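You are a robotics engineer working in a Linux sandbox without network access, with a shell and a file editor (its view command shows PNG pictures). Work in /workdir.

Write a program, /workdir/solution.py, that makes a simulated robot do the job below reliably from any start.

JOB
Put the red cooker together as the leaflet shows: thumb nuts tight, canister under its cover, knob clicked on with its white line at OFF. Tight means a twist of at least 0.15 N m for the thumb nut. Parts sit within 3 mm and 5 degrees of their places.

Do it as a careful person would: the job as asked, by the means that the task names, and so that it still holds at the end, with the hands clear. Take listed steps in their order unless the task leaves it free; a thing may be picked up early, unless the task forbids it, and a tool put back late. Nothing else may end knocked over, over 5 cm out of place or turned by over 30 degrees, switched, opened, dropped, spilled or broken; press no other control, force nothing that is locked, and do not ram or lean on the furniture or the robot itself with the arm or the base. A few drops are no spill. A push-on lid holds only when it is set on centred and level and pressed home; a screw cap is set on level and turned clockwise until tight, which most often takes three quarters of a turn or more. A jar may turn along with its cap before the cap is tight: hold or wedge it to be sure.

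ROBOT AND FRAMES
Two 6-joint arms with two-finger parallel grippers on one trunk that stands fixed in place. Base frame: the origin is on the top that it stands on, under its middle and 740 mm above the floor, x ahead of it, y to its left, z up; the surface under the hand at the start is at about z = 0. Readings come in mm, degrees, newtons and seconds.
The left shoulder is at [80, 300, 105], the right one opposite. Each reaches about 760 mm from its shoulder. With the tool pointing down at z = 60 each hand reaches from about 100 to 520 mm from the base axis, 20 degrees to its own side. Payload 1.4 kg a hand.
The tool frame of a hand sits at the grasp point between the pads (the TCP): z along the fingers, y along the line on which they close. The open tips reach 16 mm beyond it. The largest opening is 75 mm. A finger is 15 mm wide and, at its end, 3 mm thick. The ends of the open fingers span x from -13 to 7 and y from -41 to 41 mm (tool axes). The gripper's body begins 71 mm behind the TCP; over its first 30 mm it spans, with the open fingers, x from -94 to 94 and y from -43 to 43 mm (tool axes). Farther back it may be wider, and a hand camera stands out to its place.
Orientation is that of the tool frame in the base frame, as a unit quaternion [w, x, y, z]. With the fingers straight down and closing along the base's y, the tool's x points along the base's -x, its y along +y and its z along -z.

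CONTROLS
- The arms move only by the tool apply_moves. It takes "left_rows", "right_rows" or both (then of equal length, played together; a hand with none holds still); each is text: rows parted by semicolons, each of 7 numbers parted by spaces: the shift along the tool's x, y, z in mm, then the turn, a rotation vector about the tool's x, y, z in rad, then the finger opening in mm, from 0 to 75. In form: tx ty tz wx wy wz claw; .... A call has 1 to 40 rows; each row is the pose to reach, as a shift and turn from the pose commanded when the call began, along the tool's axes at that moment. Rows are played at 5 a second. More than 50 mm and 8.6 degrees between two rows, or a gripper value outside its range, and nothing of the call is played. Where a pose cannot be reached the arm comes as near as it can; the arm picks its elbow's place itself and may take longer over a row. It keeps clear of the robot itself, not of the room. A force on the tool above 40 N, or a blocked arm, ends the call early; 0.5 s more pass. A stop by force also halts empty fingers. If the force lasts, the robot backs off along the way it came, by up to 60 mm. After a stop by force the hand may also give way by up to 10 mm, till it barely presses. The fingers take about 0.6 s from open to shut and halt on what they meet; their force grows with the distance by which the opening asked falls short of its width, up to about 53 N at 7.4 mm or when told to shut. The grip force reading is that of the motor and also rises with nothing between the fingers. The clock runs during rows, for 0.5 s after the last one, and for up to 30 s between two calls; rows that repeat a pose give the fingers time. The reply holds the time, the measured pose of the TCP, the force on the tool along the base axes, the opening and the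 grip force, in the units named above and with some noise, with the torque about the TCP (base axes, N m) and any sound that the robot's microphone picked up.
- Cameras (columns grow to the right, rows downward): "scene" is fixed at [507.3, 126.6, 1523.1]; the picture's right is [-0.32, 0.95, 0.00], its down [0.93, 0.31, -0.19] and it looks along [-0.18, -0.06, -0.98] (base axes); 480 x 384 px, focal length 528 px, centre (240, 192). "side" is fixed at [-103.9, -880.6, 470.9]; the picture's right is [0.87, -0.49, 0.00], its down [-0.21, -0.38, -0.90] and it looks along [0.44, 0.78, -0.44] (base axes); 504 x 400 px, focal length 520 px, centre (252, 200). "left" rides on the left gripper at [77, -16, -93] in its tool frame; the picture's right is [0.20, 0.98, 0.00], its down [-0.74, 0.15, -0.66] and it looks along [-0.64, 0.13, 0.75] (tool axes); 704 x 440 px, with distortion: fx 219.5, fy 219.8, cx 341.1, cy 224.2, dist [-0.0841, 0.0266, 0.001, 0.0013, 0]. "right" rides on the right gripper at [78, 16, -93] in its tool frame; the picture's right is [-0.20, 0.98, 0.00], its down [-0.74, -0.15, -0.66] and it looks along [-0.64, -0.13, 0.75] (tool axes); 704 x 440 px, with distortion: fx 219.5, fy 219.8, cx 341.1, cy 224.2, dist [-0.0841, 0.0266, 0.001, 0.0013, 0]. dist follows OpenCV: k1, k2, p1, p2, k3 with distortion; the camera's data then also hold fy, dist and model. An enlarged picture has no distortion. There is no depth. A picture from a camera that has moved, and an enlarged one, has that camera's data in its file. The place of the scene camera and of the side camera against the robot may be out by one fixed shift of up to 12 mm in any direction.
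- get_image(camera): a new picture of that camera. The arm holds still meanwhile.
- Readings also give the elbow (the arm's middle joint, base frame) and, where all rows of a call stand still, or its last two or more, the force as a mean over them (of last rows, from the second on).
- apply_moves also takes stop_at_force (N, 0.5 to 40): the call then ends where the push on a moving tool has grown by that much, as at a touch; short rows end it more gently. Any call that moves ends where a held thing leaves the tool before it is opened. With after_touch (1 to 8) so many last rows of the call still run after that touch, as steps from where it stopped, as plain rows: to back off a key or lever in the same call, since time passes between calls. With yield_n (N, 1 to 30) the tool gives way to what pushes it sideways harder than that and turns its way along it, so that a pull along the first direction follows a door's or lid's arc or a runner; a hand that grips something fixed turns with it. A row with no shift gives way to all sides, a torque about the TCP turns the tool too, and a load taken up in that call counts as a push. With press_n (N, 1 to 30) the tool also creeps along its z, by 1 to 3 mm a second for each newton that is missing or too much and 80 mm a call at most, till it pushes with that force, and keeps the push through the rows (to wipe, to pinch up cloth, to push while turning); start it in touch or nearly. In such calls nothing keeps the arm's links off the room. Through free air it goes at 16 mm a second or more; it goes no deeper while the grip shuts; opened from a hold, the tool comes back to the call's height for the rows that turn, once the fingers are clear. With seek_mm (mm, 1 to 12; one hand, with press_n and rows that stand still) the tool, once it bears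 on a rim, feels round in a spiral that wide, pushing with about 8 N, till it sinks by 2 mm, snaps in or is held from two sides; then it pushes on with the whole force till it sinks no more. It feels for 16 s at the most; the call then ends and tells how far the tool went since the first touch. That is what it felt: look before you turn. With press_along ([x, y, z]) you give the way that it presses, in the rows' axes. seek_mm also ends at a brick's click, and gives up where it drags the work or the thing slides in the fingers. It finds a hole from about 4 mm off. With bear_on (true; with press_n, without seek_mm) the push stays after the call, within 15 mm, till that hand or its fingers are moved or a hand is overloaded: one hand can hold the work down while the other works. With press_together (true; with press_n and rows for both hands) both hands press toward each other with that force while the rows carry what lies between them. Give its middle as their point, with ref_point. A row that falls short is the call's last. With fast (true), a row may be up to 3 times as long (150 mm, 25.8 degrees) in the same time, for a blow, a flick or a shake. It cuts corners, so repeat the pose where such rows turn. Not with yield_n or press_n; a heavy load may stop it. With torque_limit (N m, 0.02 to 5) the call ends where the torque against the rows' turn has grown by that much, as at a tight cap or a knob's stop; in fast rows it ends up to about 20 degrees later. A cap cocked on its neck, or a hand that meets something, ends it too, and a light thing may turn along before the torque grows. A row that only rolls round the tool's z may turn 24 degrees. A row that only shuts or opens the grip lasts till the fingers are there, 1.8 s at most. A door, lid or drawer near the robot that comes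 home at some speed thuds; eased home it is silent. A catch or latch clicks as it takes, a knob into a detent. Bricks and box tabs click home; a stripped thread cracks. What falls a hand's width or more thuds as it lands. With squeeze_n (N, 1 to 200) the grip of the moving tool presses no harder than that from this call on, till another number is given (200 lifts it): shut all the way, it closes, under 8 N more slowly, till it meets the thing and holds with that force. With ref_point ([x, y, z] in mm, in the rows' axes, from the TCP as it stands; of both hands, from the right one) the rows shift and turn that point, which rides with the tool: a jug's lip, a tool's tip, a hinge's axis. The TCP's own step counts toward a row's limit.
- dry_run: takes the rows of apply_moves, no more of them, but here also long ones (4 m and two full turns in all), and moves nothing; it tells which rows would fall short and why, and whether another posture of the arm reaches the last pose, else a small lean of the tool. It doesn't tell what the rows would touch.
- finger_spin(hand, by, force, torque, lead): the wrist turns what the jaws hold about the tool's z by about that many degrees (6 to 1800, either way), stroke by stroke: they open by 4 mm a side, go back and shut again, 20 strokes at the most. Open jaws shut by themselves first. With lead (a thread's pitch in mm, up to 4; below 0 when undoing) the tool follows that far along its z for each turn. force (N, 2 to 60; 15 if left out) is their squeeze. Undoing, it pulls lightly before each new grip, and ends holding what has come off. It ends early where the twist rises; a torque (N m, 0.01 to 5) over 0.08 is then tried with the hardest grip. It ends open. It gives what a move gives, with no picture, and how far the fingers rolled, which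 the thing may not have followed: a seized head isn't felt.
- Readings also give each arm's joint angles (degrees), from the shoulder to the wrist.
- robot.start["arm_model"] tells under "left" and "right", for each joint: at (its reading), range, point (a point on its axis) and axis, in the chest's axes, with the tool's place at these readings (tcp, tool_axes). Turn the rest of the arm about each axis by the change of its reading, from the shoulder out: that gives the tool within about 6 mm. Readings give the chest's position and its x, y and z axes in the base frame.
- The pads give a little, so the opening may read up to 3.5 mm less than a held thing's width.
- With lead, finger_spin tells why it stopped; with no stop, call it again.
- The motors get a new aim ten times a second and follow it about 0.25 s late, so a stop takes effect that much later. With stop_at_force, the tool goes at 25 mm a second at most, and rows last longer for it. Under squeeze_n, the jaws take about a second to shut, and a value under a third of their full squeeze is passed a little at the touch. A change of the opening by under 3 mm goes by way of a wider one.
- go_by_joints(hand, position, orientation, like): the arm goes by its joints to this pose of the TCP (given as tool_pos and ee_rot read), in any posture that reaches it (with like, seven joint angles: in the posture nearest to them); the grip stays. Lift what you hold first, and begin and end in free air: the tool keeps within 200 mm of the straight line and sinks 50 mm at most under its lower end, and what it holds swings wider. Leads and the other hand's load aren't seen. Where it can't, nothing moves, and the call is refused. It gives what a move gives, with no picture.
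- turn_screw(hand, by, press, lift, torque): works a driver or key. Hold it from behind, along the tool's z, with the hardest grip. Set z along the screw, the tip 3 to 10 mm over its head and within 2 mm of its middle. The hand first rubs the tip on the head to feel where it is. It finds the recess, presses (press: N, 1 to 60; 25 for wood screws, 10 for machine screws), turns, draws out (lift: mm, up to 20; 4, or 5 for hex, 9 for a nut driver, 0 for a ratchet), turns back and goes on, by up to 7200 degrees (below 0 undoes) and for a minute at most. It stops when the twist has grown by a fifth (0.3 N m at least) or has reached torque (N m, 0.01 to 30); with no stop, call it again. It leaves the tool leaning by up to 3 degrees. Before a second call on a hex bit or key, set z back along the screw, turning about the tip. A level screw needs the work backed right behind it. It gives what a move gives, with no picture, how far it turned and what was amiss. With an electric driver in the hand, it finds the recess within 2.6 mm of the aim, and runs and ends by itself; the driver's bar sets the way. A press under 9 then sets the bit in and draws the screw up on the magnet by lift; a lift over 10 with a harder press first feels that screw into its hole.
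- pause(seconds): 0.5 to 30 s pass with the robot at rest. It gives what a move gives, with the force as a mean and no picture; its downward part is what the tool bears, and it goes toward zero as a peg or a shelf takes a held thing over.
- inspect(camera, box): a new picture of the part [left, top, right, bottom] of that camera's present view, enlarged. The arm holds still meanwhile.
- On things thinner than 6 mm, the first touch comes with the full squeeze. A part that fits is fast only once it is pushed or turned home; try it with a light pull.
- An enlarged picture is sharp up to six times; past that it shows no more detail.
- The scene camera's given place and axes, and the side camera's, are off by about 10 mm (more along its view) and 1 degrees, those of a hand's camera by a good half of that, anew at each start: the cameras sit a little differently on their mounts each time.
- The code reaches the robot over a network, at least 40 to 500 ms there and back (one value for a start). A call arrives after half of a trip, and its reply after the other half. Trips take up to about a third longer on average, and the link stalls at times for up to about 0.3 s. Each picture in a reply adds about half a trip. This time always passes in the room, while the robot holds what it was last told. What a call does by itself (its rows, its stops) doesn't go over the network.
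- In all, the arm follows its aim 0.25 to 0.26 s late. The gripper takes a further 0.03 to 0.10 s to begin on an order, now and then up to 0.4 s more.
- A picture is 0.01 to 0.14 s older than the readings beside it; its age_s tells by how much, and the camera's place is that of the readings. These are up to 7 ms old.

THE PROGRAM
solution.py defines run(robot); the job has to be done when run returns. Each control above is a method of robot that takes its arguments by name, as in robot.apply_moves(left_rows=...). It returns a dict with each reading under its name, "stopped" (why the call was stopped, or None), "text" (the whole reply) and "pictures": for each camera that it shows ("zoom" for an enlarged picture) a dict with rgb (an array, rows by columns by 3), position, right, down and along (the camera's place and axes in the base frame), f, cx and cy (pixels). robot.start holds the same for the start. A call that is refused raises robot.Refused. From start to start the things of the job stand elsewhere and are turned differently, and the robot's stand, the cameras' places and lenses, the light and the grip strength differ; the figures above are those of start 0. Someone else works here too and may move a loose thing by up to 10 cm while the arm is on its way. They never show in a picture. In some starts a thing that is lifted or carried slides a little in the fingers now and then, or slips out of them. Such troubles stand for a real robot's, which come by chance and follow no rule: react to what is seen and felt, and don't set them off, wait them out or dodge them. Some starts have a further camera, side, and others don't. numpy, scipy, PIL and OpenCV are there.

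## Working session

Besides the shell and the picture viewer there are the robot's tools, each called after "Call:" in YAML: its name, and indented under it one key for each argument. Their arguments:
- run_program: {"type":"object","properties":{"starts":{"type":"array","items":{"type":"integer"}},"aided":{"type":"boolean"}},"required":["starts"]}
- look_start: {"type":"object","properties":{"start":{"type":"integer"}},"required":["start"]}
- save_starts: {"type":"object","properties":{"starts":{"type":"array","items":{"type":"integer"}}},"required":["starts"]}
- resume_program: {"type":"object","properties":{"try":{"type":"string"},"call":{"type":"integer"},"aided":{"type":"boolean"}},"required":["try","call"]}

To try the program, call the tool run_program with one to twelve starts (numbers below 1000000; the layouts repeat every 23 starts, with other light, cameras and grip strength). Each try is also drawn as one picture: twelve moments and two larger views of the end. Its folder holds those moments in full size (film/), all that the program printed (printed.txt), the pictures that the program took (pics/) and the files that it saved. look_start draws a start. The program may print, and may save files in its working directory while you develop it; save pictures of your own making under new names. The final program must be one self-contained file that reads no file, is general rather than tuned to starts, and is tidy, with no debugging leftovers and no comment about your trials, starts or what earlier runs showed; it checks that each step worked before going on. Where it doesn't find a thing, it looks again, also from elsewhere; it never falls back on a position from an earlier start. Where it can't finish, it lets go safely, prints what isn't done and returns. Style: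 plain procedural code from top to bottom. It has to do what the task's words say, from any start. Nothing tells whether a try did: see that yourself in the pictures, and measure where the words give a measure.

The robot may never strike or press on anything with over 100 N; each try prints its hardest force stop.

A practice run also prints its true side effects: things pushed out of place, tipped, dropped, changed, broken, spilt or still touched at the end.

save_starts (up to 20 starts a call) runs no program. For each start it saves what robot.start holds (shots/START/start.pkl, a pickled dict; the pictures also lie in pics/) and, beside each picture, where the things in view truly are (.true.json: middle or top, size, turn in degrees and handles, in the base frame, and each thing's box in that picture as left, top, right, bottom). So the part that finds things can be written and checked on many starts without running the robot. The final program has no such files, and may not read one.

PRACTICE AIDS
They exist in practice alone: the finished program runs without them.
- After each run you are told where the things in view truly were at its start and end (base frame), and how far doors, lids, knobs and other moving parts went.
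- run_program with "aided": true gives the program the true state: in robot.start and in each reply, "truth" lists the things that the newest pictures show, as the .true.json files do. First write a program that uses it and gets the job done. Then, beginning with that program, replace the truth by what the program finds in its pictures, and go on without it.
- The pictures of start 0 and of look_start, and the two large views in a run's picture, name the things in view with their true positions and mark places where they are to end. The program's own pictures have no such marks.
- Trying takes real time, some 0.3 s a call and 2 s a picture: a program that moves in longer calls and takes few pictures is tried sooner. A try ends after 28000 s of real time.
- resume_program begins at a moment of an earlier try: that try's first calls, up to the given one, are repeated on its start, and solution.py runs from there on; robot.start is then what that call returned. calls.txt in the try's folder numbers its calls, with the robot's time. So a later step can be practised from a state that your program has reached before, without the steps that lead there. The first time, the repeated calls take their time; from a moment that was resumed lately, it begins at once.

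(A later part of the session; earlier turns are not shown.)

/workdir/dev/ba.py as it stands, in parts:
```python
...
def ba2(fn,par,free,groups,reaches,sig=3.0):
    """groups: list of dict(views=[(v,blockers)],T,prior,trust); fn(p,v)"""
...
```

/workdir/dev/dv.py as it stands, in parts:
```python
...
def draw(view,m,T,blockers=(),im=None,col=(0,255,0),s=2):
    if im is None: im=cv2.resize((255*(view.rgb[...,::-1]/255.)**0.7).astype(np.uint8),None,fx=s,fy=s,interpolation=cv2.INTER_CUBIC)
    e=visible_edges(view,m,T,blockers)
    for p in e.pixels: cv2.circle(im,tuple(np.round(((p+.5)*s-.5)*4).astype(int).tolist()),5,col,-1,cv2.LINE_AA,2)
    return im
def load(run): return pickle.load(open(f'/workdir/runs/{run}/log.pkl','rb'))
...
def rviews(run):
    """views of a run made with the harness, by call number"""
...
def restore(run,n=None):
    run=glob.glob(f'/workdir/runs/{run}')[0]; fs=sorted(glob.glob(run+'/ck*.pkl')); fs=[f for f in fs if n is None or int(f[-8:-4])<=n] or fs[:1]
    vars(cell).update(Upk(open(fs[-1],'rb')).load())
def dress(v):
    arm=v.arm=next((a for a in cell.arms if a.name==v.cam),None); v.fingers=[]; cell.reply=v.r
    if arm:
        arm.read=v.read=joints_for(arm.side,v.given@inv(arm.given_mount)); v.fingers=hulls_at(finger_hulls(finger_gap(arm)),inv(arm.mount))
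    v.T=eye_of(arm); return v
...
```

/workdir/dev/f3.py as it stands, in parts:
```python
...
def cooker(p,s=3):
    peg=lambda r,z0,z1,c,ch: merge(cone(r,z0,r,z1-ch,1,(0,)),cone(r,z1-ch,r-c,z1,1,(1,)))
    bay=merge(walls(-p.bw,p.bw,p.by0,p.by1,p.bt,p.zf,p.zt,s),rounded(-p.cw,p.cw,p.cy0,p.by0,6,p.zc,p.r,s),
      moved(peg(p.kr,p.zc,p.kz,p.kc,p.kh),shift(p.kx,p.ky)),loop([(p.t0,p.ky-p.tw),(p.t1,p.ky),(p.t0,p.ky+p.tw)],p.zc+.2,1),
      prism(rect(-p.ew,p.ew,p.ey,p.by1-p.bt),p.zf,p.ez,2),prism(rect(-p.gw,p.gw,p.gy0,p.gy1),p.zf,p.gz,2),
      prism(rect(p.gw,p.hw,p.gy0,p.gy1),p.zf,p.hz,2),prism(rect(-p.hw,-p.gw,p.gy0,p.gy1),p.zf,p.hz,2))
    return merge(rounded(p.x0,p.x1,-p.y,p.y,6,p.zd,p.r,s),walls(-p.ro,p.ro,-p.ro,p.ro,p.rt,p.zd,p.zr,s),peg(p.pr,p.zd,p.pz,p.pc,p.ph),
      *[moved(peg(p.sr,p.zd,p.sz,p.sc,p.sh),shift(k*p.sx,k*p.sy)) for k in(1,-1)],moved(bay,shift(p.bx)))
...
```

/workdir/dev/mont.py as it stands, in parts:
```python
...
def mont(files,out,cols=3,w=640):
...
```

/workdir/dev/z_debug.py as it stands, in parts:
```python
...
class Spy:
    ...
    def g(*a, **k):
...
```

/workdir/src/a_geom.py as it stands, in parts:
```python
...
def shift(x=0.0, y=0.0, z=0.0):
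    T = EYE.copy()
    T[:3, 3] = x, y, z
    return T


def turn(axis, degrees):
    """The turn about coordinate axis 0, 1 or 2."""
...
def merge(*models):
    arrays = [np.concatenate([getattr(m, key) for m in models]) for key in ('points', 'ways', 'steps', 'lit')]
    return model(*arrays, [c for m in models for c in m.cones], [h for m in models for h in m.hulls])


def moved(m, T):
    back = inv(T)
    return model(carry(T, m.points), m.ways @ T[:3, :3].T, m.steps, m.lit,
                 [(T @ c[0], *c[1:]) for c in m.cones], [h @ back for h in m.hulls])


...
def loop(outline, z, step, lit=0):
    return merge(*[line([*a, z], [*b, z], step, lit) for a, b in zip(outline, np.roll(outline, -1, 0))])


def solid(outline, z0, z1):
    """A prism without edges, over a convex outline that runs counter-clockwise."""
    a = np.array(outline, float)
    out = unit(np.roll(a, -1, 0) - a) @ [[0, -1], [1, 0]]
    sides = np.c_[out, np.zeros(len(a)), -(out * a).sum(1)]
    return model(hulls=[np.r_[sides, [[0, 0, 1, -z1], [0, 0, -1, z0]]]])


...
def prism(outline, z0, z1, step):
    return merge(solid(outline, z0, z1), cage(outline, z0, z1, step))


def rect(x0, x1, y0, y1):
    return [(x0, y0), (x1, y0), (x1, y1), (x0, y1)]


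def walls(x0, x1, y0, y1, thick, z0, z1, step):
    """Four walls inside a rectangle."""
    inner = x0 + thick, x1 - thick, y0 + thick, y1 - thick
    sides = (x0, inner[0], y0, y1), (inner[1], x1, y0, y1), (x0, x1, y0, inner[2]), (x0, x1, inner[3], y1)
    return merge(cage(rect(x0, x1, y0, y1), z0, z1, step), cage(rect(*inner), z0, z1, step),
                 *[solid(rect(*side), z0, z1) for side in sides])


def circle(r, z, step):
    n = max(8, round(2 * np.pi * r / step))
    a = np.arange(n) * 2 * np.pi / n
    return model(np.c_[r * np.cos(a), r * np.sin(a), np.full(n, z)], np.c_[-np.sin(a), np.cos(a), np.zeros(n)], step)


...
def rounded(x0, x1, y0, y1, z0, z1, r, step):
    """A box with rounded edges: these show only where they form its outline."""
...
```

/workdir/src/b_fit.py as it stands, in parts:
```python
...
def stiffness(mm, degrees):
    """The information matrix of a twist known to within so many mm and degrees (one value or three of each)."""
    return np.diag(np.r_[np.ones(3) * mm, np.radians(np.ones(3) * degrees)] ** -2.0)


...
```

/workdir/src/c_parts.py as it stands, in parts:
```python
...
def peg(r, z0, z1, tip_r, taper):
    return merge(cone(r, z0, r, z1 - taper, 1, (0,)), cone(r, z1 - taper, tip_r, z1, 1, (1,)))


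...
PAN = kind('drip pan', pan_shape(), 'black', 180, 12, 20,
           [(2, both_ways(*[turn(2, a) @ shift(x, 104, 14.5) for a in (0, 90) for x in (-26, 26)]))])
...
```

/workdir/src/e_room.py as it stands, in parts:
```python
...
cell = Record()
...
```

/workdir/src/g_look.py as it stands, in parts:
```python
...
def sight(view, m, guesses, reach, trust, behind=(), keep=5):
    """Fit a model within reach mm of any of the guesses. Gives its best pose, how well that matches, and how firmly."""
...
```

```bash
cd /workdir; ls runs; cat dev/dv.py dev/ba.py dev/ed.py dev/ov.py dev/g4.py dev/g2.py
```

```text
003_start4
004_start2
005_start12
005_start2
006_start0
006_start3
006_start5
007_start0
007_start5
008_start21
008_start4
009_start0
010_start0
011_start0
import pickle,glob,sys,os
os.environ.setdefault('OPENBLAS_NUM_THREADS','1')
for _f in sorted(glob.glob('/workdir/src/[a-y]_*.py')): exec(compile(open(_f).read(),_f,'exec'))
from mont import mont
np.set_printoptions(precision=2,suppress=True,linewidth=200)
def draw(view,m,T,blockers=(),im=None,col=(0,255,0),s=2):
    if im is None: im=cv2.resize((255*(view.rgb[...,::-1]/255.)**0.7).astype(np.uint8),None,fx=s,fy=s,interpolation=cv2.INTER_CUBIC)
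    e=visible_edges(view,m,T,blockers)
    for p in e.pixels: cv2.circle(im,tuple(np.round(((p+.5)*s-.5)*4).astype(int).tolist()),5,col,-1,cv2.LINE_AA,2)
    return im
def load(run): return pickle.load(open(f'/workdir/runs/{run}/log.pkl','rb'))
def truth_pose(L,name,k=0):
    t=[t for t in L[0][2]['truth'] if t['name']==name][k]
    return shift(*t['centre'][:2],t['centre'][2]-t['size'][2]/2 if name!='red cooker' else 0)@turn(2,t['yaw'])
def zooms(L):
    out=[];last=None
    for i,(n,k,r) in enumerate(L):
        if 'left_tool_pos' in r: last=r
        if n=='inspect':
            v=make_view(r['pictures']['zoom']); v.cam=k['camera']; v.r=last; v.i=i; v.box=k['box']; out.append(v)
    return out
def toolpose(r,h):
    q=r[h+'_ee_rot']; T=shift(*r[h+'_tool_pos']); T[:3,:3]=Rotation.from_quat([*q[1:],q[0]]).as_matrix(); return T
def ortho(view,T,x0,x1,y0,y1,z,s=4,grid=10):
    X,Y=np.meshgrid(np.arange(x0,x1,1/s),np.arange(y1,y0,-1/s))
    px=project(view,carry(T,np.stack([X,Y,X*0+z],-1))).astype(np.float32)
    im=cv2.remap((255*(view.rgb[...,::-1]/255.)**0.7).astype(np.uint8),px,None,cv2.INTER_CUBIC); o=im.copy()
    for x in range(int(np.ceil(x0/grid))*grid,int(x1),grid):
        u=int((x-x0)*s); cv2.line(o,(u,0),(u,9999),(255,255,0),1)
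    for y in range(int(np.ceil(y0/grid))*grid,int(y1),grid):
        v=int((y1-y)*s); cv2.line(o,(0,v),(9999,v),(255,255,0),1)
    im=cv2.addWeighted(im,.75,o,.25,0)
    for x in range(int(np.ceil(x0/grid/2))*grid*2,int(x1),grid*2): cv2.putText(im,str(x),(int((x-x0)*s)-8,12),0,.4,(0,255,255),1)
    for y in range(int(np.ceil(y0/grid/2))*grid*2,int(y1),grid*2): cv2.putText(im,str(y),(0,int((y1-y)*s)+4),0,.4,(0,255,255),1)
    return im

def rviews(run):
    """views of a run made with the harness, by call number"""
    run=glob.glob(f'/workdir/runs/{run}')[0]; L=pickle.load(open(run+'/log.pkl','rb'))
    Z=sorted(glob.glob(run+'/pics/*zoom.png'),key=lambda s:int(s.split('/')[-1].split('_')[0])); C=[e[0] for e in L if e[1]=='inspect' and 'refused' not in e[3]]; Z=dict(zip(C,Z[-len(C):]))
    out={}; last=None
    for e in L:
        if 'left_tool_pos' in e[3]: last=e[3]
        if e[1]=='inspect' and e[0] in Z:
            v=make_view(dict(e[3]['pictures']['zoom'],rgb=cv2.imread(Z[e[0]])[...,::-1])); v.cam=e[2]['camera']; v.r=last; v.state=e[4]; v.n=e[0]; v.given=v.T; v.who=[x[2] for x in L if x[0]==e[0] and x[1]=='fit']; out[e[0]]=v
    return L,out
class Upk(pickle.Unpickler):
    def persistent_load(self,i): return next((k for k in globals().values() if isinstance(k,Record) and getattr(k,'name',0)==i and hasattr(k,'paint')),None)
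def restore(run,n=None):
    run=glob.glob(f'/workdir/runs/{run}')[0]; fs=sorted(glob.glob(run+'/ck*.pkl')); fs=[f for f in fs if n is None or int(f[-8:-4])<=n] or fs[:1]
    vars(cell).update(Upk(open(fs[-1],'rb')).load())
def dress(v):
    arm=v.arm=next((a for a in cell.arms if a.name==v.cam),None); v.fingers=[]; cell.reply=v.r
    if arm:
        arm.read=v.read=joints_for(arm.side,v.given@inv(arm.given_mount)); v.fingers=hulls_at(finger_hulls(finger_gap(arm)),inv(arm.mount))
    v.T=eye_of(arm); return v
def tw(T): return to_twist(T)*[1,1,1,57.3,57.3,57.3]
from dv import *
def ba(fn,par,free,obs,reaches=(8,6,4,3,3,2),sig=3.0,verbose=True):
    """obs: list of [view,T,blockers]; updates T in place; returns par"""
    par=dict(par); p0=dict(par)
    for reach in reaches:
        m=fn(Record(**par)); ms=[]
        for k in free:
            for e in (1e-3,-1e-3):
                m2=fn(Record(**{**par,k:par[k]+e}))
                if len(m2.points)==len(m.points): break
            ms.append((m2,e))
        n=len(free); blocks=[]
        for v,T,bl in obs:
            eye=inv(T)[:3,3]; e=edges_from(m,eye); ve=visible_edges(v,m,T,bl)
            from scipy.spatial import cKDTree
            k=cKDTree(e.points).query(ve.points)[1]
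            places,worth=edge_peaks(v,ve,reach,1.2)
            seen=carry(T,ve.points)
            pull=v.f/seen[:,2:]*np.c_[ve.normals,-(ve.normals*seen[:,:2]).sum(1)/seen[:,2]]@T[:3,:3]
            Jp=np.zeros((len(k),n))
            for j,(m2,eps) in enumerate(ms):
                e2=edges_from(m2,eye)
                if len(e2.points)==len(e.points): Jp[:,j]=((e2.points[k]-e.points[k])*pull).sum(1)/eps
            blocks.append((np.c_[pull,np.cross(ve.points,pull)],Jp,places,worth,ve.weights))
        N=n+6*len(obs); x=np.zeros(N)
        for sp in reach*np.array([.6,.5,.4,.33,.28,.28]):
            H=np.zeros((N,N)); g=np.zeros(N); rs=[]
            for i,(J,Jp,pl,wo,w) in enumerate(blocks):
                idx=np.r_[np.arange(n),n+6*i+np.arange(6)]; JJ=np.c_[Jp,J]
                mi=pl-(JJ@x[idx])[:,None]; vo=wo*np.exp(-.5*(mi/sp)**2); tot=vo.sum(1)
                tgt=(vo*pl).sum(1)/(tot+1e-9); ww=w*tot/(tot+.25)
                H[np.ix_(idx,idx)]+=JJ.T@(JJ*ww[:,None]); g[idx]+=JJ.T@(ww*tgt)
                H[np.ix_(idx[n:],idx[n:])]+=stiffness(10,3)
                rs.append(np.sqrt(np.average((tgt-JJ@x[idx])**2,weights=ww)))
            for j,k in enumerate(free): H[j,j]+=1/sig**2; g[j]+=(p0[k]-par[k])/sig**2
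            x=np.linalg.solve(H,g)
        for j,k in enumerate(free): par[k]+=x[j]
        for i,o in enumerate(obs): o[1]=o[1]@from_twist(x[n+6*i:n+6*i+6])
    sd=np.sqrt(np.diag(np.linalg.inv(H)))
    if verbose: print('rms %.2f'%np.mean(rs),', '.join('%s=%.2f'%(k,par[k])+('(%.1f)'%sd[j] if sd[j]>.15 else '') for j,k in enumerate(free)))
    return par
def acquire(v,m,T,bl=(),reach=60):
    best=[]
    for a in (-4,0,4):
        for s,T1 in slide(v,m,turn(2,a)@T,reach,bl,3):
            T2,_=refine(v,m,T1,(14,10,6,3),bl); best.append((match(v,m,T2,bl),T2))
    return max(best,key=lambda b:b[0])
def fingers0(v):
    if v.cam not in('left','right'): return []
    g=v.r[v.cam+'_finger_gap']/2
    from scipy.spatial import ConvexHull
    X=inv(v.T)@toolpose(v.r,v.cam); out=[]
    for s in(1,-1):
        P=[[x,s*(g+y),z] for z,xs,ys in((12,(-14,10),(-4,9)),(-71,(-70,-5),(-4,34))) for x in xs for y in ys]
        out.append(ConvexHull(carry(X,P)).equations)
    return out
def ba2(fn,par,free,groups,reaches,sig=3.0):
    """groups: list of dict(views=[(v,blockers)],T,prior,trust); fn(p,v)"""
    from scipy.spatial import cKDTree
    par=dict(par); p0=dict(par); n=len(free)
    for reach in reaches:
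        blocks=[]
        for i,G in enumerate(groups):
          T=G['T']; eye=inv(T)[:3,3]
          for v,bl in G['views']:
            m=fn(Record(**par),v); e=edges_from(m,eye); ve=visible_edges(v,m,T,bl)
            if len(ve.points)<8: continue
            k=cKDTree(e.points).query(ve.points)[1]
            places,worth=edge_peaks(v,ve,reach,1.2 if reach<9 else 2.)
            seen=carry(T,ve.points)
            pull=v.f/seen[:,2:]*np.c_[ve.normals,-(ve.normals*seen[:,:2]).sum(1)/seen[:,2]]@T[:3,:3]
            Jp=np.zeros((len(k),n))
            for j,name in enumerate(free):
                for eps in(1e-3,-1e-3):
                    e2=edges_from(fn(Record(**{**par,name:par[name]+eps}),v),eye)
                    if len(e2.points)==len(e.points): Jp[:,j]=((e2.points[k]-e.points[k])*pull).sum(1)/eps; break
            blocks.append((i,np.c_[pull,np.cross(ve.points,pull)],Jp,places,worth,ve.weights))
        N=n+6*len(groups); x=np.zeros(N)
        for sp in reach*np.array([.6,.5,.4,.33,.28,.28]):
            H=np.zeros((N,N)); g=np.zeros(N); rs=[]
            for i,J,Jp,pl,wo,w in blocks:
                idx=np.r_[np.arange(n),n+6*i+np.arange(6)]; JJ=np.c_[Jp,J]
                mi=pl-(JJ@x[idx])[:,None]; vo=wo*np.exp(-.5*(mi/sp)**2); tot=vo.sum(1)
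                tgt=(vo*pl).sum(1)/(tot+1e-9); ww=w*tot/(tot+.25)/4
                H[np.ix_(idx,idx)]+=JJ.T@(JJ*ww[:,None]); g[idx]+=JJ.T@(ww*tgt)
                rs.append(np.sqrt(np.average((tgt-JJ@x[idx])**2,weights=ww+1e-9)))
            for i,G in enumerate(groups):
                idx=n+6*i+np.arange(6); H[np.ix_(idx,idx)]+=G['trust']; g[idx]+=G['trust']@to_twist(inv(G['T'])@G['prior'])
            for j,k in enumerate(free): H[j,j]+=1/sig**2; g[j]+=(p0[k]-par[k])/sig**2
            x=np.linalg.solve(H,g)
        for j,k in enumerate(free): par[k]+=x[j]
        for i,G in enumerate(groups): G['T']=G['T']@from_twist(x[n+6*i:n+6*i+6])
    sd=np.sqrt(np.diag(np.linalg.inv(H)))
    print('rms %.2f'%np.mean(rs),', '.join('%s=%.2f'%(k,par[k])+('(%.1f)'%sd[j] if sd[j]>.25 else '') for j,k in enumerate(free)))
    return par
def search(v,m,Ts,reach,bl=(),reaches=(14,10,6,3),count=2,keep=6,trust=None):
    c=sorted([x for T in Ts for x in slide(v,m,T,reach,bl,count)],key=lambda x:-x[0])[:keep]
    out=[]
    for s,T in c:
        T2,_=refine(v,m,T,reaches,bl,trust=trust); out.append((match(v,m,T2,bl),T2))
    return max(out,key=lambda b:b[0])
import glob
def _p(p): return glob.glob('/workdir/src/'+p+'_*.py')[0] if len(p)==1 else p
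def sub(p,a,b):
    p=_p(p); s=open(p).read(); assert a in s,(p,a); open(p,'w').write(s.replace(a,b))
def between(p,a,b,new):
    p=_p(p); s=open(p).read(); i=s.index(a); j=s.index(b,i) if b else len(s); open(p,'w').write(s[:i]+new+s[j:])
def func(new):
    """replace the top-level function that new begins with"""
    import re
    name=re.match(r'def (\w+)',new.lstrip()).group(1)
    for p in glob.glob('/workdir/src/*.py'):
        s=open(p).read(); m=re.search(r'^def '+name+r'\(.*?(?=\n\n\n\S|\n*\Z)',s,re.S|re.M)
        if m: open(p,'w').write(s[:m.start()]+new.strip()+s[m.end():]); return
    raise KeyError(name)
def drop(name):
    import re
    for p in glob.glob('/workdir/src/*.py'):
        s=open(p).read(); m=re.search(r'^def '+name+r'\(.*?(\n\n\n(?=\S)|\Z)',s,re.S|re.M)
        if m: open(p,'w').write((s[:m.start()]+s[m.end():]).rstrip()+'\n'); return
    raise KeyError(name)
import sys,pickle,cv2,glob,numpy as np
from mont import mont
# ov.py cols width run:call,call ...
ims=[]
for spec in sys.argv[3:]:
    run,calls=spec.split(':'); run=glob.glob(f'/workdir/runs/{run}')[0]
    L=pickle.load(open(run+'/log.pkl','rb'))
    for n in calls.split(','):
        plain=n.endswith('p'); n=int(n.rstrip('p'))
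        Z=sorted(glob.glob(run+'/pics/*zoom.png'),key=lambda s:int(s.split('/')[-1].split('_')[0])); C=[e[0] for e in L if e[1]=='inspect' and 'refused' not in e[3]]; Z=Z[-len(C):]; f=[z for z,c in zip(Z,C) if c==n]
        if not f: print('no',n); continue
        im=cv2.resize((255*(cv2.imread(f[0])/255.)**.7).astype(np.uint8),None,fx=2,fy=2,interpolation=cv2.INTER_CUBIC)
        fits=[e for e in L if e[0]==n and e[1]=='fit']
        last={e[2]:e for e in fits}
        for e,c in zip([] if plain else last.values(),((0,255,0),(255,255,0),(0,255,255),(255,0,255))):
            for p in e[3]['px']: cv2.circle(im,tuple(np.round(((p+.5)*2-.5)*4).astype(int).tolist()),6,c,-1,cv2.LINE_AA,2)
        cv2.putText(im,'%s:%d '%(run.split('start')[-1],n)+' '.join('%s %.2f'%(e[2],e[3]['score']) for e in last.values()),(5,34),0,1.2,(0,255,255),3); ims.append(im)
mont(ims,'/workdir/tmp/a.png',int(sys.argv[1]),int(sys.argv[2]))
from ba import *
L,V=rviews('011*0'); restore('011*0',57)
C=cell.cooker.T@shift(z=2.6); ims=[]
pan=make_thing(PAN,C)
for n in (90,91,129,134,153):
    v=dress(V[n]); m=merge(COOKER.shape,moved(PAN.shape,shift(z=60)))
    f=sight(v,m,[C@shift(z=h) for h in(0,-4,4)],8,stiffness(4,1)); pan.T=f.T@shift(z=60)
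    a=sight(v,COOKER.shape,[f.T],1,stiffness(4,1),[pan]); b=sight(v,PAN.shape,[pan.T],3,stiffness(4,1))
    print(n,'%.2f %.2f %.2f'%(f.score,a.score,b.score),tw(inv(C@shift(62,62,60))@f.T@shift(62,62,60)),tw(inv(a.T@shift(z=60))@b.T),v.state[v.cam=='right'][2])
    ims.append(draw(v,m,f.seen,v.fingers))
mont(ims[1:],'../tmp/a.png',2,980)
for e in L:
    if e[1]=='apply_moves' and (76<e[0]<88 or 135<e[0]<151):
        k=int(e[0]>100); a=cell.arms[k]; T=toolpose(e[3],a.name); w,s,d=e[4][k]
        print(e[0],'z %.1f'%T[2,3],T[:3,3]-links(a.side,w)[-1][:3,3],joints_for(a.side,T)-w,s[:3],e[3][a.name+'_force'])
from dv import *
import json,time
KN={'red cooker':COOKER,'drip pan':PAN,'thumb nut':NUT,'burner base':BASE,'flame ring':RING,'burner cap':CAP,'pot prong':PRONG,'control knob':KNOB,'blue gas canister':CANISTER,'canister cover':COVER,'grey draining board':BOARD,'slotted draining board':BOARD}
def tpose(t):
    k=KN[t['name']]; x,y,z=t['centre']
    if k is COOKER: return shift(x,y)@turn(2,t['yaw'])@shift(-47.3)
    if k is BOARD: return shift(x,y)@turn(2,t['yaw']+90)
    return shift(x,y,z)@turn(2,t['yaw'])@shift(*-k.middle)
def truth(s):
    out={}
    for f in sorted(glob.glob(f'/workdir/shots/{s}/pics/*.true.json')):
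        d=json.load(open(f)); d=d if isinstance(d,list) else d.get('things',d)
        for t in d:
            if t['name'] in KN: out[(t['name'],*t['centre'])]=t
    return list(out.values())
def setup(s):
    cell.arms=[make_arm('left',1),make_arm('right',-1)]; cell.fixtures=[]
    for a in cell.arms: a.read=np.array([-45,-55,138,25,90,0.])
    cell.things=[make_thing(KN[t['name']],tpose(t)) for t in truth(s)]
    cell.cooker=[t for t in cell.things if t.kind is COOKER][0]
if __name__=='__main__':
  for s in map(int,sys.argv[1:]):
    setup(s); out=[]; t0=time.time()
    for k,seats in STEPS:
        seats=list(seats)
        while seats:
            th=[t for t in cell.things if t.kind is k and t.place is None][0]; o=[]
            ps=[plan_carry(th,th.T,cell.cooker.T@seat,True) for seat in seats]; i=int(np.argmax([min(p.cost,50)+(cell.cooker.T@s_)[0,3]/1000 for p,s_ in zip(ps,seats)])); p=ps[i]; seat=seats.pop(i)
            txt=k.name.split()[-1][:4]+' %.1f'%p.cost
            if p.cost>3:
                r=plan_relay(th,cell.cooker.T@seat,[cell.cooker.T@s_ for s_ in seats] if k is PRONG else free_spots(th),k is PRONG)
                txt+='[%.1f'%r.cost+(' %s %d,%d]'%(r.arm.name[0],*r.end[:2,3]) if r.cost<99 else ']')
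            if p.cost>1.5: out.append(txt)
            th.place=seat; th.T=cell.cooker.T@seat
    print(s,' '.join(out),'%.0fs'%(time.time()-t0))
```

View /workdir/start0/pics/000_scene.png

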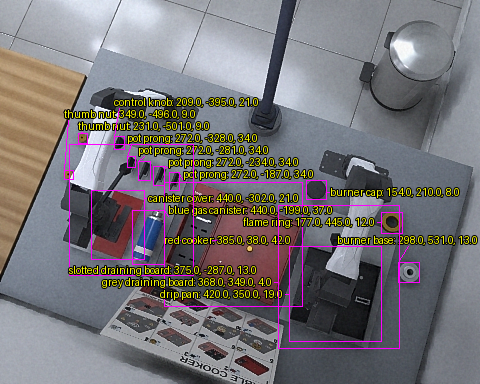

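```bash
cd /workdir/dev && cat > h1.py <<'E'
from ba import *
L,V=rviews('011*0'); restore('011*0',57)
print({n:(v.cam,v.who[:1]) for n,v in V.items()})
def fn(p,v):
    yoke = [prism(rect(x0, x1, -66.7, -61.8), p.bf, z, 2) for x0, x1, z in ((-27.6, -17.7, p.y1), (-17.7, 17.7, p.y0), (17.7, 27.6, p.y1))]
    bay = merge(walls(-p.bx, p.bx, -p.by, p.by, p.bt, p.bf, p.btop, 3), prism(rect(-19.8, 19.8, 79.2, 87.5), p.bf, p.blk, 2), *yoke)
    valve = merge(rounded(-47.1, 46.6, -30, 32.9, p.z0, p.vtop, 5.2, 3), peg(3, p.vtop, p.sp, 1.8, 2.8), loop([(-30, -5.1), (-23, 0), (-30, 5.1)], p.vtop+.2, 1))
    m= merge(rounded(-p.cx, 112, -p.cy, p.cy, p.z0, p.deck, 5.2, 3), walls(-p.rim, p.rim, -p.rim, p.rim, p.rt, p.deck, p.rtop, 3), peg(p.pr, p.deck, p.post, p.ptr, p.ptap),
                 *[moved(peg(p.sr, p.deck, p.stud, p.str, p.stap), shift(s*p.sx,s*p.sx)) for s in (1,-1)], moved(bay, shift(p.bayx,p.bayy)), moved(valve, shift(p.spx,p.spy)))
    if v.n>88: m=merge(m,moved(PAN.shape,shift(p.px,p.py,60)@turn(2,p.pa/2)))
    return m
par=dict(bf=10.4,y1=42.7,y0=22.7,bx=46.7,by=90.9,bt=3.4,btop=71.3,blk=37.6,z0=8,vtop=72.4,sp=82.1,cx=110.7,cy=122.6,deck=61,rim=111.1,rt=3.1,rtop=67.4,pr=9,post=81.3,ptr=6.5,ptap=4.4,sr=3,stud=72,str=2,stap=3.8,sx=62,bayx=158.8,bayy=30.7,spx=159,spy=-93,px=0,py=0,pa=0)
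C=cell.cooker.T; G=[]
for n,v in V.items():
    if v.cam=='scene' or not (set(v.who)&{'calibrate'} or n in (90,91,129,134,153,154)): continue
    dress(v); m=fn(Record(**par),v)
    f=sight(v,m,[C@shift(z=h) for h in(0,-4,4)],8,stiffness(4,1))
    print(n,'%.2f'%f.score,end='; ')
    if f.score>.4: G.append(dict(views=[(v,v.fingers)],T=f.seen,prior=f.seen,trust=stiffness(10,2)))
par=ba2(fn,par,list(par),G,(8,6,4,3,3,2,2))
pickle.dump((par,[(g['views'][0][0].n,g['T']) for g in G]),open('../tmp/h1.pkl','wb'))
ims=[draw(g['views'][0][0],fn(Record(**par),g['views'][0][0]),g['T'],g['views'][0][1]) for g in G[-4:]]
mont(ims,'../tmp/a.png',2,980)
E
time python3 h1.py; grep -h '"red cooker"' -A12 /workdir/shots/0/pics/*scene.true.json | head -30; python3 -c "
import json,glob
d=json.load(open(glob.glob('/workdir/shots/0/pics/*scene.true.json')[0])); d=d if isinstance(d,list) else d.get('things',d)
for t in d: print(t)"
```

```text
{5: ('scene', ['get_ready']), 8: ('right', ['find_fingers']), 10: ('right', ['find_fingers']), 13: ('right', []), 16: ('right', []), 19: ('right', []), 22: ('right', []), 25: ('right', []), 28: ('right', []), 31: ('right', ['calibrate']), 34: ('left', ['find_fingers']), 36: ('left', ['find_fingers']), 39: ('left', []), 42: ('left', []), 45: ('left', []), 48: ('left', []), 51: ('left', []), 54: ('left', []), 57: ('left', ['calibrate']), 59: ('left', ['look_at']), 61: ('left', ['look_at']), 69: ('left', ['look_in_hand']), 71: ('left', ['look_at_cooker']), 72: ('left', ['look_in_hand']), 75: ('left', ['look_at_cooker']), 76: ('left', ['look_in_hand']), 90: ('left', ['look_at_cooker']), 91: ('left', ['look_at']), 94: ('right', ['look_at']), 96: ('right', ['look_at']), 103: ('right', ['look_in_hand']), 105: ('right', ['look_in_hand']), 117: ('right', ['look_at']),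 120: ('right', ['look_at']), 127: ('right', ['look_in_hand']), 129: ('right', ['look_at_cooker']), 130: ('right', ['look_in_hand']), 134: ('right', ['look_at_cooker']), 135: ('right', ['look_in_hand']), 153: ('right', ['look_at_cooker']), 154: ('right', ['look_at'])}
31 0.70; 57 0.63; 90 0.65; 91 0.65; 129 0.63; 134 0.63; 153 0.65; 154 0.66; rms 0.41 bf=10.90(0.5), y1=43.70(0.8), y0=22.99(0.9), bx=47.92, by=90.79, bt=4.69, btop=69.88(0.3), blk=36.91(0.4), z0=8.00(3.0), vtop=71.86(0.5), sp=82.47(0.7), cx=111.58, cy=122.98, deck=61.66(0.3), rim=110.90, rt=3.25, rtop=66.88(0.3), pr=8.91, post=80.00(0.4), ptr=6.42(0.3), ptap=4.83(2.6), sr=2.99, stud=70.41, str=2.03, stap=2.32(0.9), sx=60.57, bayx=159.32, bayy=30.02(0.3), spx=158.94(0.3), spy=-92.97, px=0.66, py=-2.43, pa=0.23
{"time_s": 0.0, "things": [{"name": "red cooker", "centre": [385.0, 38.0, 42.0], "size": [318.0, 246.0, 83.0], "yaw": -92.0, "tilt": 0, "foot_top_z": [0.0, 83.0], "box": [164, 182, 302, 306]}, {"name": "drip pan", "centre": [420.0, 350.0, 19.0], "size": [210.0, 210.0, 22.0], "yaw": -87.0, "tilt": 0, "foot_top_z": [8.0, 30.0], "box": [289, 246, 381, 341]}, {"name": "burner base", "centre": [298.0, 531.0, 13.0], "size": [56.0, 56.0, 25.0], "yaw": -132.0, "tilt": 0, "foot_top_z": [0.0, 25.0], "box": [398, 262, 419, 282]}, {"name": "flame ring", "centre": [177.0, 445.0, 12.0], "size": [58.0, 58.0, 14.0], "yaw": 180.0, "tilt": 10, "foot_top_z": [0.0, 24.0], "box": [381, 212, 402, 233]}, {"name": "burner cap", "centre": [154.0, 210.0, 8.0], "size": [58.0, 58.0, 16.0], "yaw": 160.0, "tilt": 0, "foot_top_z": [0.0, 16.0], "box": [306, 180, 326, 199]}, {"name": "pot prong", "centre": [272.0, -187.0, 34.0], "size": [56.0, 6.0, 52.0], "yaw": 180.0, "tilt": 0, "foot_top_z": [8.0, 60.0], "box": [169, 172, 179, 190]},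 {"name": "pot prong", "centre": [272.0, -234.0, 34.0], "size": [56.0, 6.0, 52.0], "yaw": 180.0, "tilt": 0, "foot_top_z": [8.0, 60.0], "box": [153, 166, 164, 185]}, {"name": "pot prong", "centre": [272.0, -281.0, 34.0], "size": [56.0, 6.0, 52.0], "yaw": 180.0, "tilt": 0, "foot_top_z": [8.0, 60.0], "box": [138, 161, 150, 180]}, {"name": "pot prong", "centre": [272.0, -328.0, 34.0], "size": [56.0, 6.0, 52.0], "yaw": 180.0, "tilt": 0, "foot_top_z": [8.0, 60.0], "box": [127, 156, 135, 167]}, {"name": "blue gas canister", "centre": [440.0, -199.0, 37.0], "size": [50.0, 155.0, 50.0], "yaw": -90.0, "tilt": 0, "foot_top_z": [12.0, 62.0], "box": [132, 210, 164, 264]}, {"name": "canister cover", "centre": [440.0, -302.0, 21.0], "size": [94.0, 182.0, 26.0], "yaw": -90.0, "tilt": 0, "foot_top_z": [8.0, 34.0], "box": [91, 190, 144, 259]}, {"name": "thumb nut", "centre": [231.0, -501.0, 9.0], "size": [26.0, 26.0, 18.0], "yaw": 105.0, "tilt": 0, "foot_top_z": [0.0, 18.0], "box": [78, 133, 87, 143]}, {"name": "thumb nut", "centre": [349.0, -496.0, 9.0], "size": [26.0, 26.0, 18.0], "yaw": -52.0, "tilt": 0, "foot_top_z": [0.0, 18.0], "box": [64, 170, 73, 179]}, {"name": "control knob", "centre": [209.0, -395.0, 21.0], "size": [38.0, 38.0, 26.0], "yaw": 8.0, "tilt": 0, "foot_top_z": [8.0, 34.0], "box": [114, 136, 124, 149]}, {"name": "slotted draining board", "centre": [375.0, -287.0, 13.0], "size": [260.0, 340.0, 26.0], "yaw": -90.0, "tilt": 0, "foot_top_z": [0.0, 26.0], "box": [69, 144, 193, 275]}, {"name": "grey draining board", "centre": [368.0, 349.0, 4.0], "size": [260.0, 340.0, 8.0], "yaw": -89.0, "tilt": 0, "foot_top_z": [0.0, 8.0], "box": [278, 205, 399, 348]}]}
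{'name': 'red cooker', 'centre': [385.0, 38.0, 42.0], 'size': [318.0, 246.0, 83.0], 'yaw': -92.0, 'tilt': 0, 'foot_top_z': [0.0, 83.0], 'box': [164, 182, 302, 306]}
{'name': 'drip pan', 'centre': [420.0, 350.0, 19.0], 'size': [210.0, 210.0, 22.0], 'yaw': -87.0, 'tilt': 0, 'foot_top_z': [8.0, 30.0], 'box': [289, 246, 381, 341]}
{'name': 'burner base', 'centre': [298.0, 531.0, 13.0], 'size': [56.0, 56.0, 25.0], 'yaw': -132.0, 'tilt': 0, 'foot_top_z': [0.0, 25.0], 'box': [398, 262, 419, 282]}
{'name': 'flame ring', 'centre': [177.0, 445.0, 12.0], 'size': [58.0, 58.0, 14.0], 'yaw': 180.0, 'tilt': 10, 'foot_top_z': [0.0, 24.0], 'box': [381, 212, 402, 233]}
{'name': 'burner cap', 'centre': [154.0, 210.0, 8.0], 'size': [58.0, 58.0, 16.0], 'yaw': 160.0, 'tilt': 0, 'foot_top_z': [0.0, 16.0], 'box': [306, 180, 326, 199]}
{'name': 'pot prong', 'centre': [272.0, -187.0, 34.0], 'size': [56.0, 6.0, 52.0], 'yaw': 180.0, 'tilt': 0, 'foot_top_z': [8.0, 60.0], 'box': [169, 172, 179, 190]}
{'name': 'pot prong', 'centre': [272.0, -234.0, 34.0], 'size': [56.0, 6.0, 52.0], 'yaw': 180.0, 'tilt': 0, 'foot_top_z': [8.0, 60.0], 'box': [153, 166, 164, 185]}
{'name': 'pot prong', 'centre': [272.0, -281.0, 34.0], 'size': [56.0, 6.0, 52.0], 'yaw': 180.0, 'tilt': 0, 'foot_top_z': [8.0, 60.0], 'box': [138, 161, 150, 180]}
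{'name': 'pot prong', 'centre': [272.0, -328.0, 34.0], 'size': [56.0, 6.0, 52.0], 'yaw': 180.0, 'tilt': 0, 'foot_top_z': [8.0, 60.0], 'box': [127, 156, 135, 167]}
{'name': 'blue gas canister', 'centre': [440.0, -199.0, 37.0], 'size': [50.0, 155.0, 50.0], 'yaw': -90.0, 'tilt': 0, 'foot_top_z': [12.0, 62.0], 'box': [132, 210, 164, 264]}
{'name': 'canister cover', 'centre': [440.0, -302.0, 21.0], 'size': [94.0, 182.0, 26.0], 'yaw': -90.0, 'tilt': 0, 'foot_top_z': [8.0, 34.0], 'box': [91, 190, 144, 259]}
{'name': 'thumb nut', 'centre': [231.0, -501.0, 9.0], 'size': [26.0, 26.0, 18.0], 'yaw': 105.0, 'tilt': 0, 'foot_top_z': [0.0, 18.0], 'box': [78, 133, 87, 143]}
{'name': 'thumb nut', 'centre': [349.0, -496.0, 9.0], 'size': [26.0, 26.0, 18.0], 'yaw': -52.0, 'tilt': 0, 'foot_top_z': [0.0, 18.0], 'box': [64, 170, 73, 179]}
{'name': 'control knob', 'centre': [209.0, -395.0, 21.0], 'size': [38.0, 38.0, 26.0], 'yaw': 8.0, 'tilt': 0, 'foot_top_z': [8.0, 34.0], 'box': [114, 136, 124, 149]}
{'name': 'slotted draining board', 'centre': [375.0, -287.0, 13.0], 'size': [260.0, 340.0, 26.0], 'yaw': -90.0, 'tilt': 0, 'foot_top_z': [0.0, 26.0], 'box': [69, 144, 193, 275]}
{'name': 'grey draining board', 'centre': [368.0, 349.0, 4.0], 'size': [260.0, 340.0, 8.0], 'yaw': -89.0, 'tilt': 0, 'foot_top_z': [0.0, 8.0], 'box': [278, 205, 399, 348]}
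real	0m34.066s
user	0m33.855s
sys	0m0.180s
```

View /workdir/tmp/a.png

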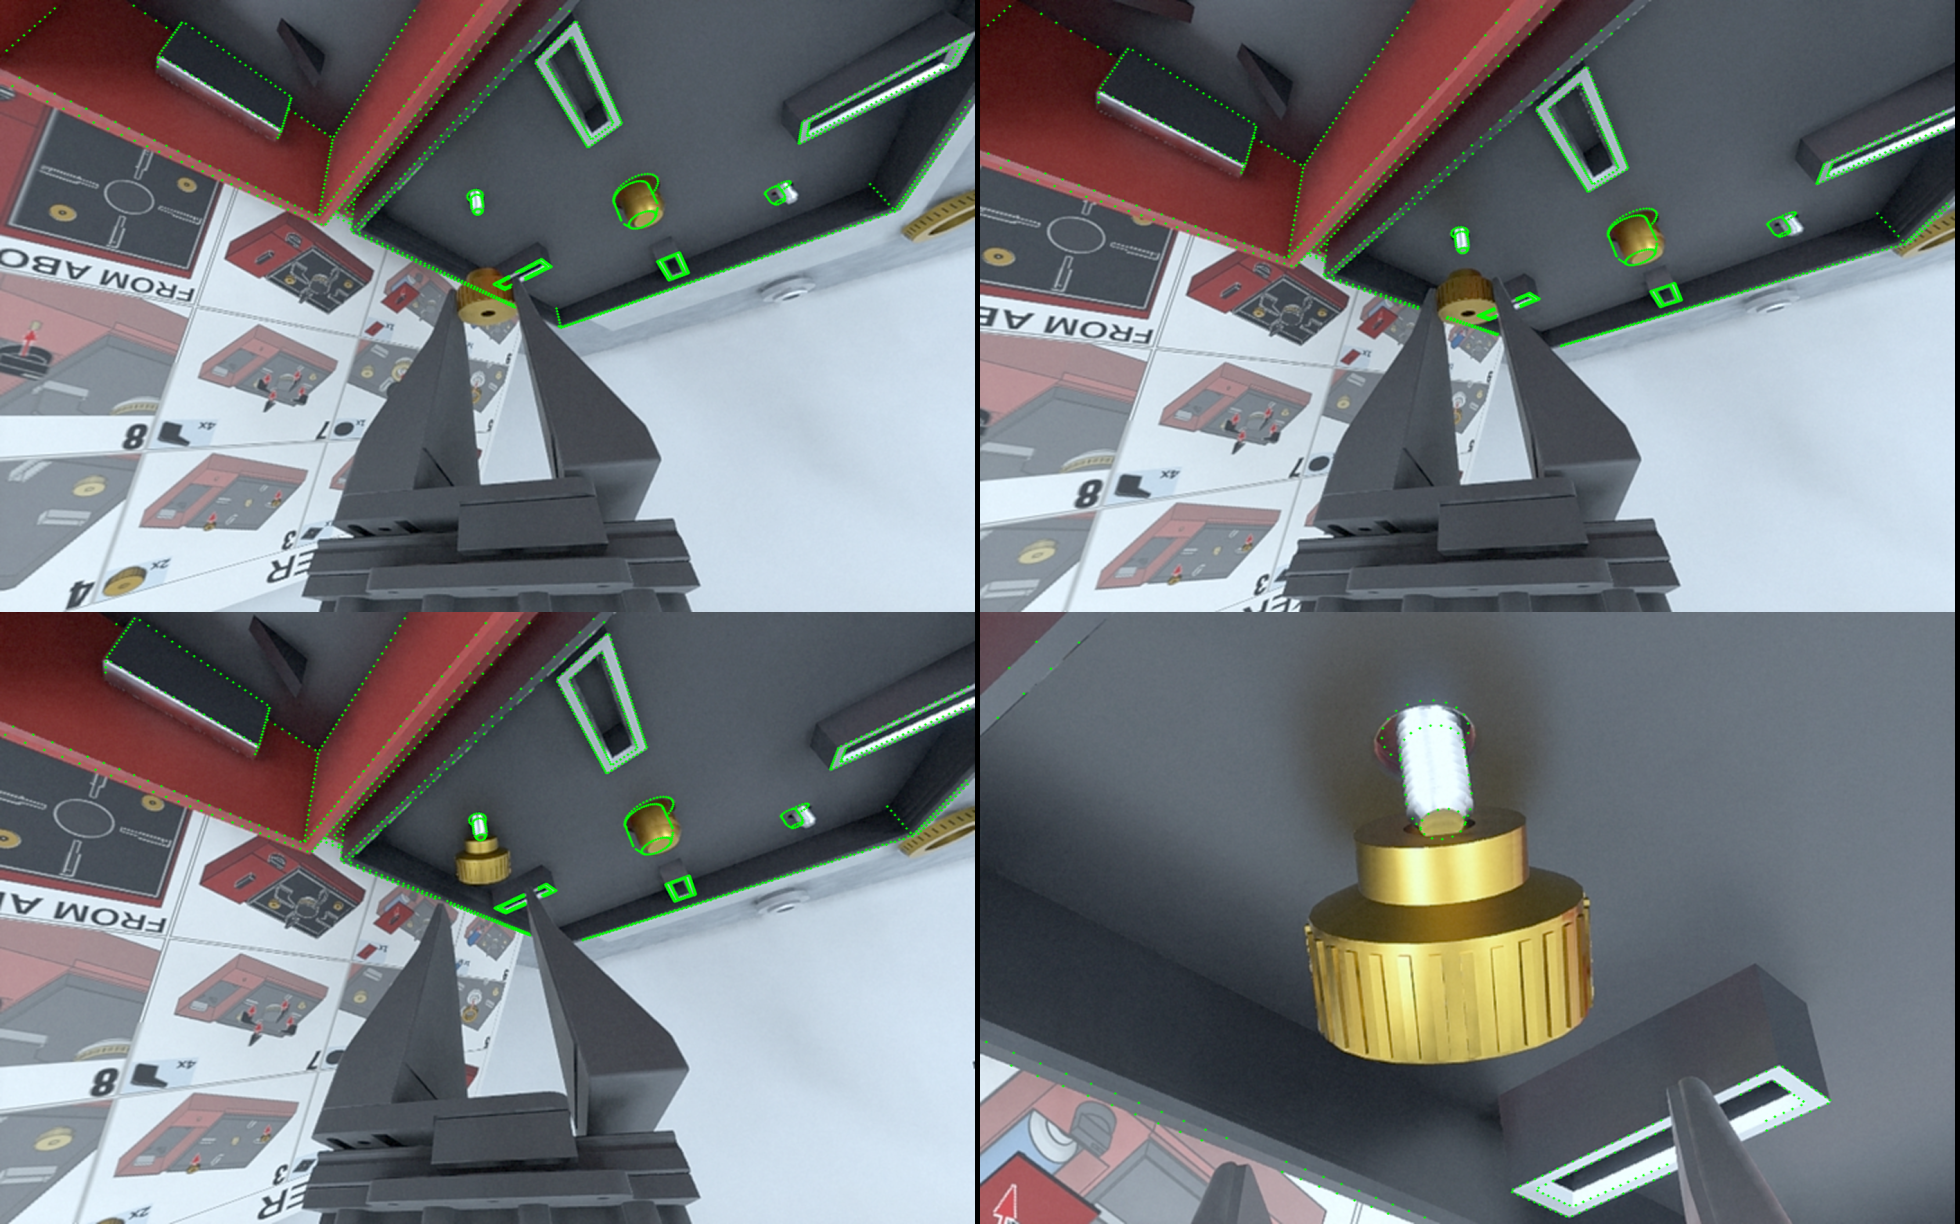

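```bash
cd /workdir/dev && python3 - <<'E'
import re
s=open('h1.py').read()
s=s.replace("(set(v.who)&{'calibrate'} or n in (90,91,129,134,153,154))","(n in (13,16,19,22,25,28,31,39,42,45,48,51,54,57,90,91,129,134,153,154))")
s=s.replace("    if v.n>88: m=merge(m,moved(PAN.shape,shift(p.px,p.py,60)@turn(2,p.pa/2)))",
"""    if v.n>88:
        outer = rect(p.o0, p.o1, -p.ow, p.ow)
        socket = merge(solid(outer, 1.6, p.sh), loop(outer, p.sh, 1.2, 1), loop(rect(p.i0, p.i1, -p.iw, p.iw), p.sh, 1.2, -1))
        pan=merge(walls(-105, 105, -105, 105, p.wt, 0, 22, 3), solid(rect(-105, 105, -105, 105), 0, p.fl), circle(p.hr, p.fl, 1.5),
                 *[moved(circle(p.shr, p.fl, 1.2), shift(s*p.sx,s*p.sx)) for s in (1,-1)],
                 *[moved(socket, turn(2, a)) for a in (0, 90, 180, 270)])
        m=merge(m,moved(pan,shift(p.px/4,p.py/4,60)@turn(2,p.pa/4)))""")
s=s.replace("par=dict(bf=10.4","par=dict(o0=58.5,o1=97.6,ow=6.6,sh=17.1,i0=60.8,i1=95.3,iw=4.2,wt=2,fl=1.6,hr=11,shr=4,bf=10.4")
s=s.replace("btop=71.3","btop=72").replace("vtop=72.4","vtop=73").replace("sp=82.1","sp=83").replace("deck=61","deck=60").replace("rtop=67.4","rtop=68").replace("post=81.3","post=82").replace("stud=72","stud=73")
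s=s.replace("print({n:","#").replace("G[-4:]","[G[k] for k in (-6,-5,-3,-1)]")
open('h1.py','w').write(s)
E
time python3 h1.py
```

```text
13 0.60; 16 0.51; 19 0.60; 22 0.60; 25 0.55; 28 0.57; 31 0.69; 39 0.62; 42 0.69; 45 0.68; 48 0.69; 51 0.68; 54 0.68; 57 0.62; 90 0.66; 91 0.66; 129 0.64; 134 0.64; 153 0.66; 154 0.63; rms 0.46 o0=58.32, o1=97.59, ow=6.59, sh=16.90, i0=61.63, i1=95.15, iw=4.16, wt=2.10, fl=3.13(0.3), hr=11.38(0.3), shr=3.75(0.3), bf=11.44, y1=43.64(0.3), y0=23.06(0.5), bx=46.76, by=90.39, bt=3.48, btop=71.45, blk=37.56(0.3), z0=8.00(3.0), vtop=72.09, sp=82.53(0.3), cx=111.51, cy=122.76, deck=59.22, rim=110.83, rt=3.16, rtop=67.40, pr=8.82, post=80.55(0.3), ptr=6.39, ptap=5.47(1.5), sr=2.85, stud=72.17(0.3), str=1.44, stap=3.21(0.8), sx=61.64, bayx=158.61, bayy=30.42, spx=158.69, spy=-92.81, px=2.60(0.3), py=-7.93(0.4), pa=0.87
real	1m51.315s
user	1m50.827s
sys	0m0.386s
```

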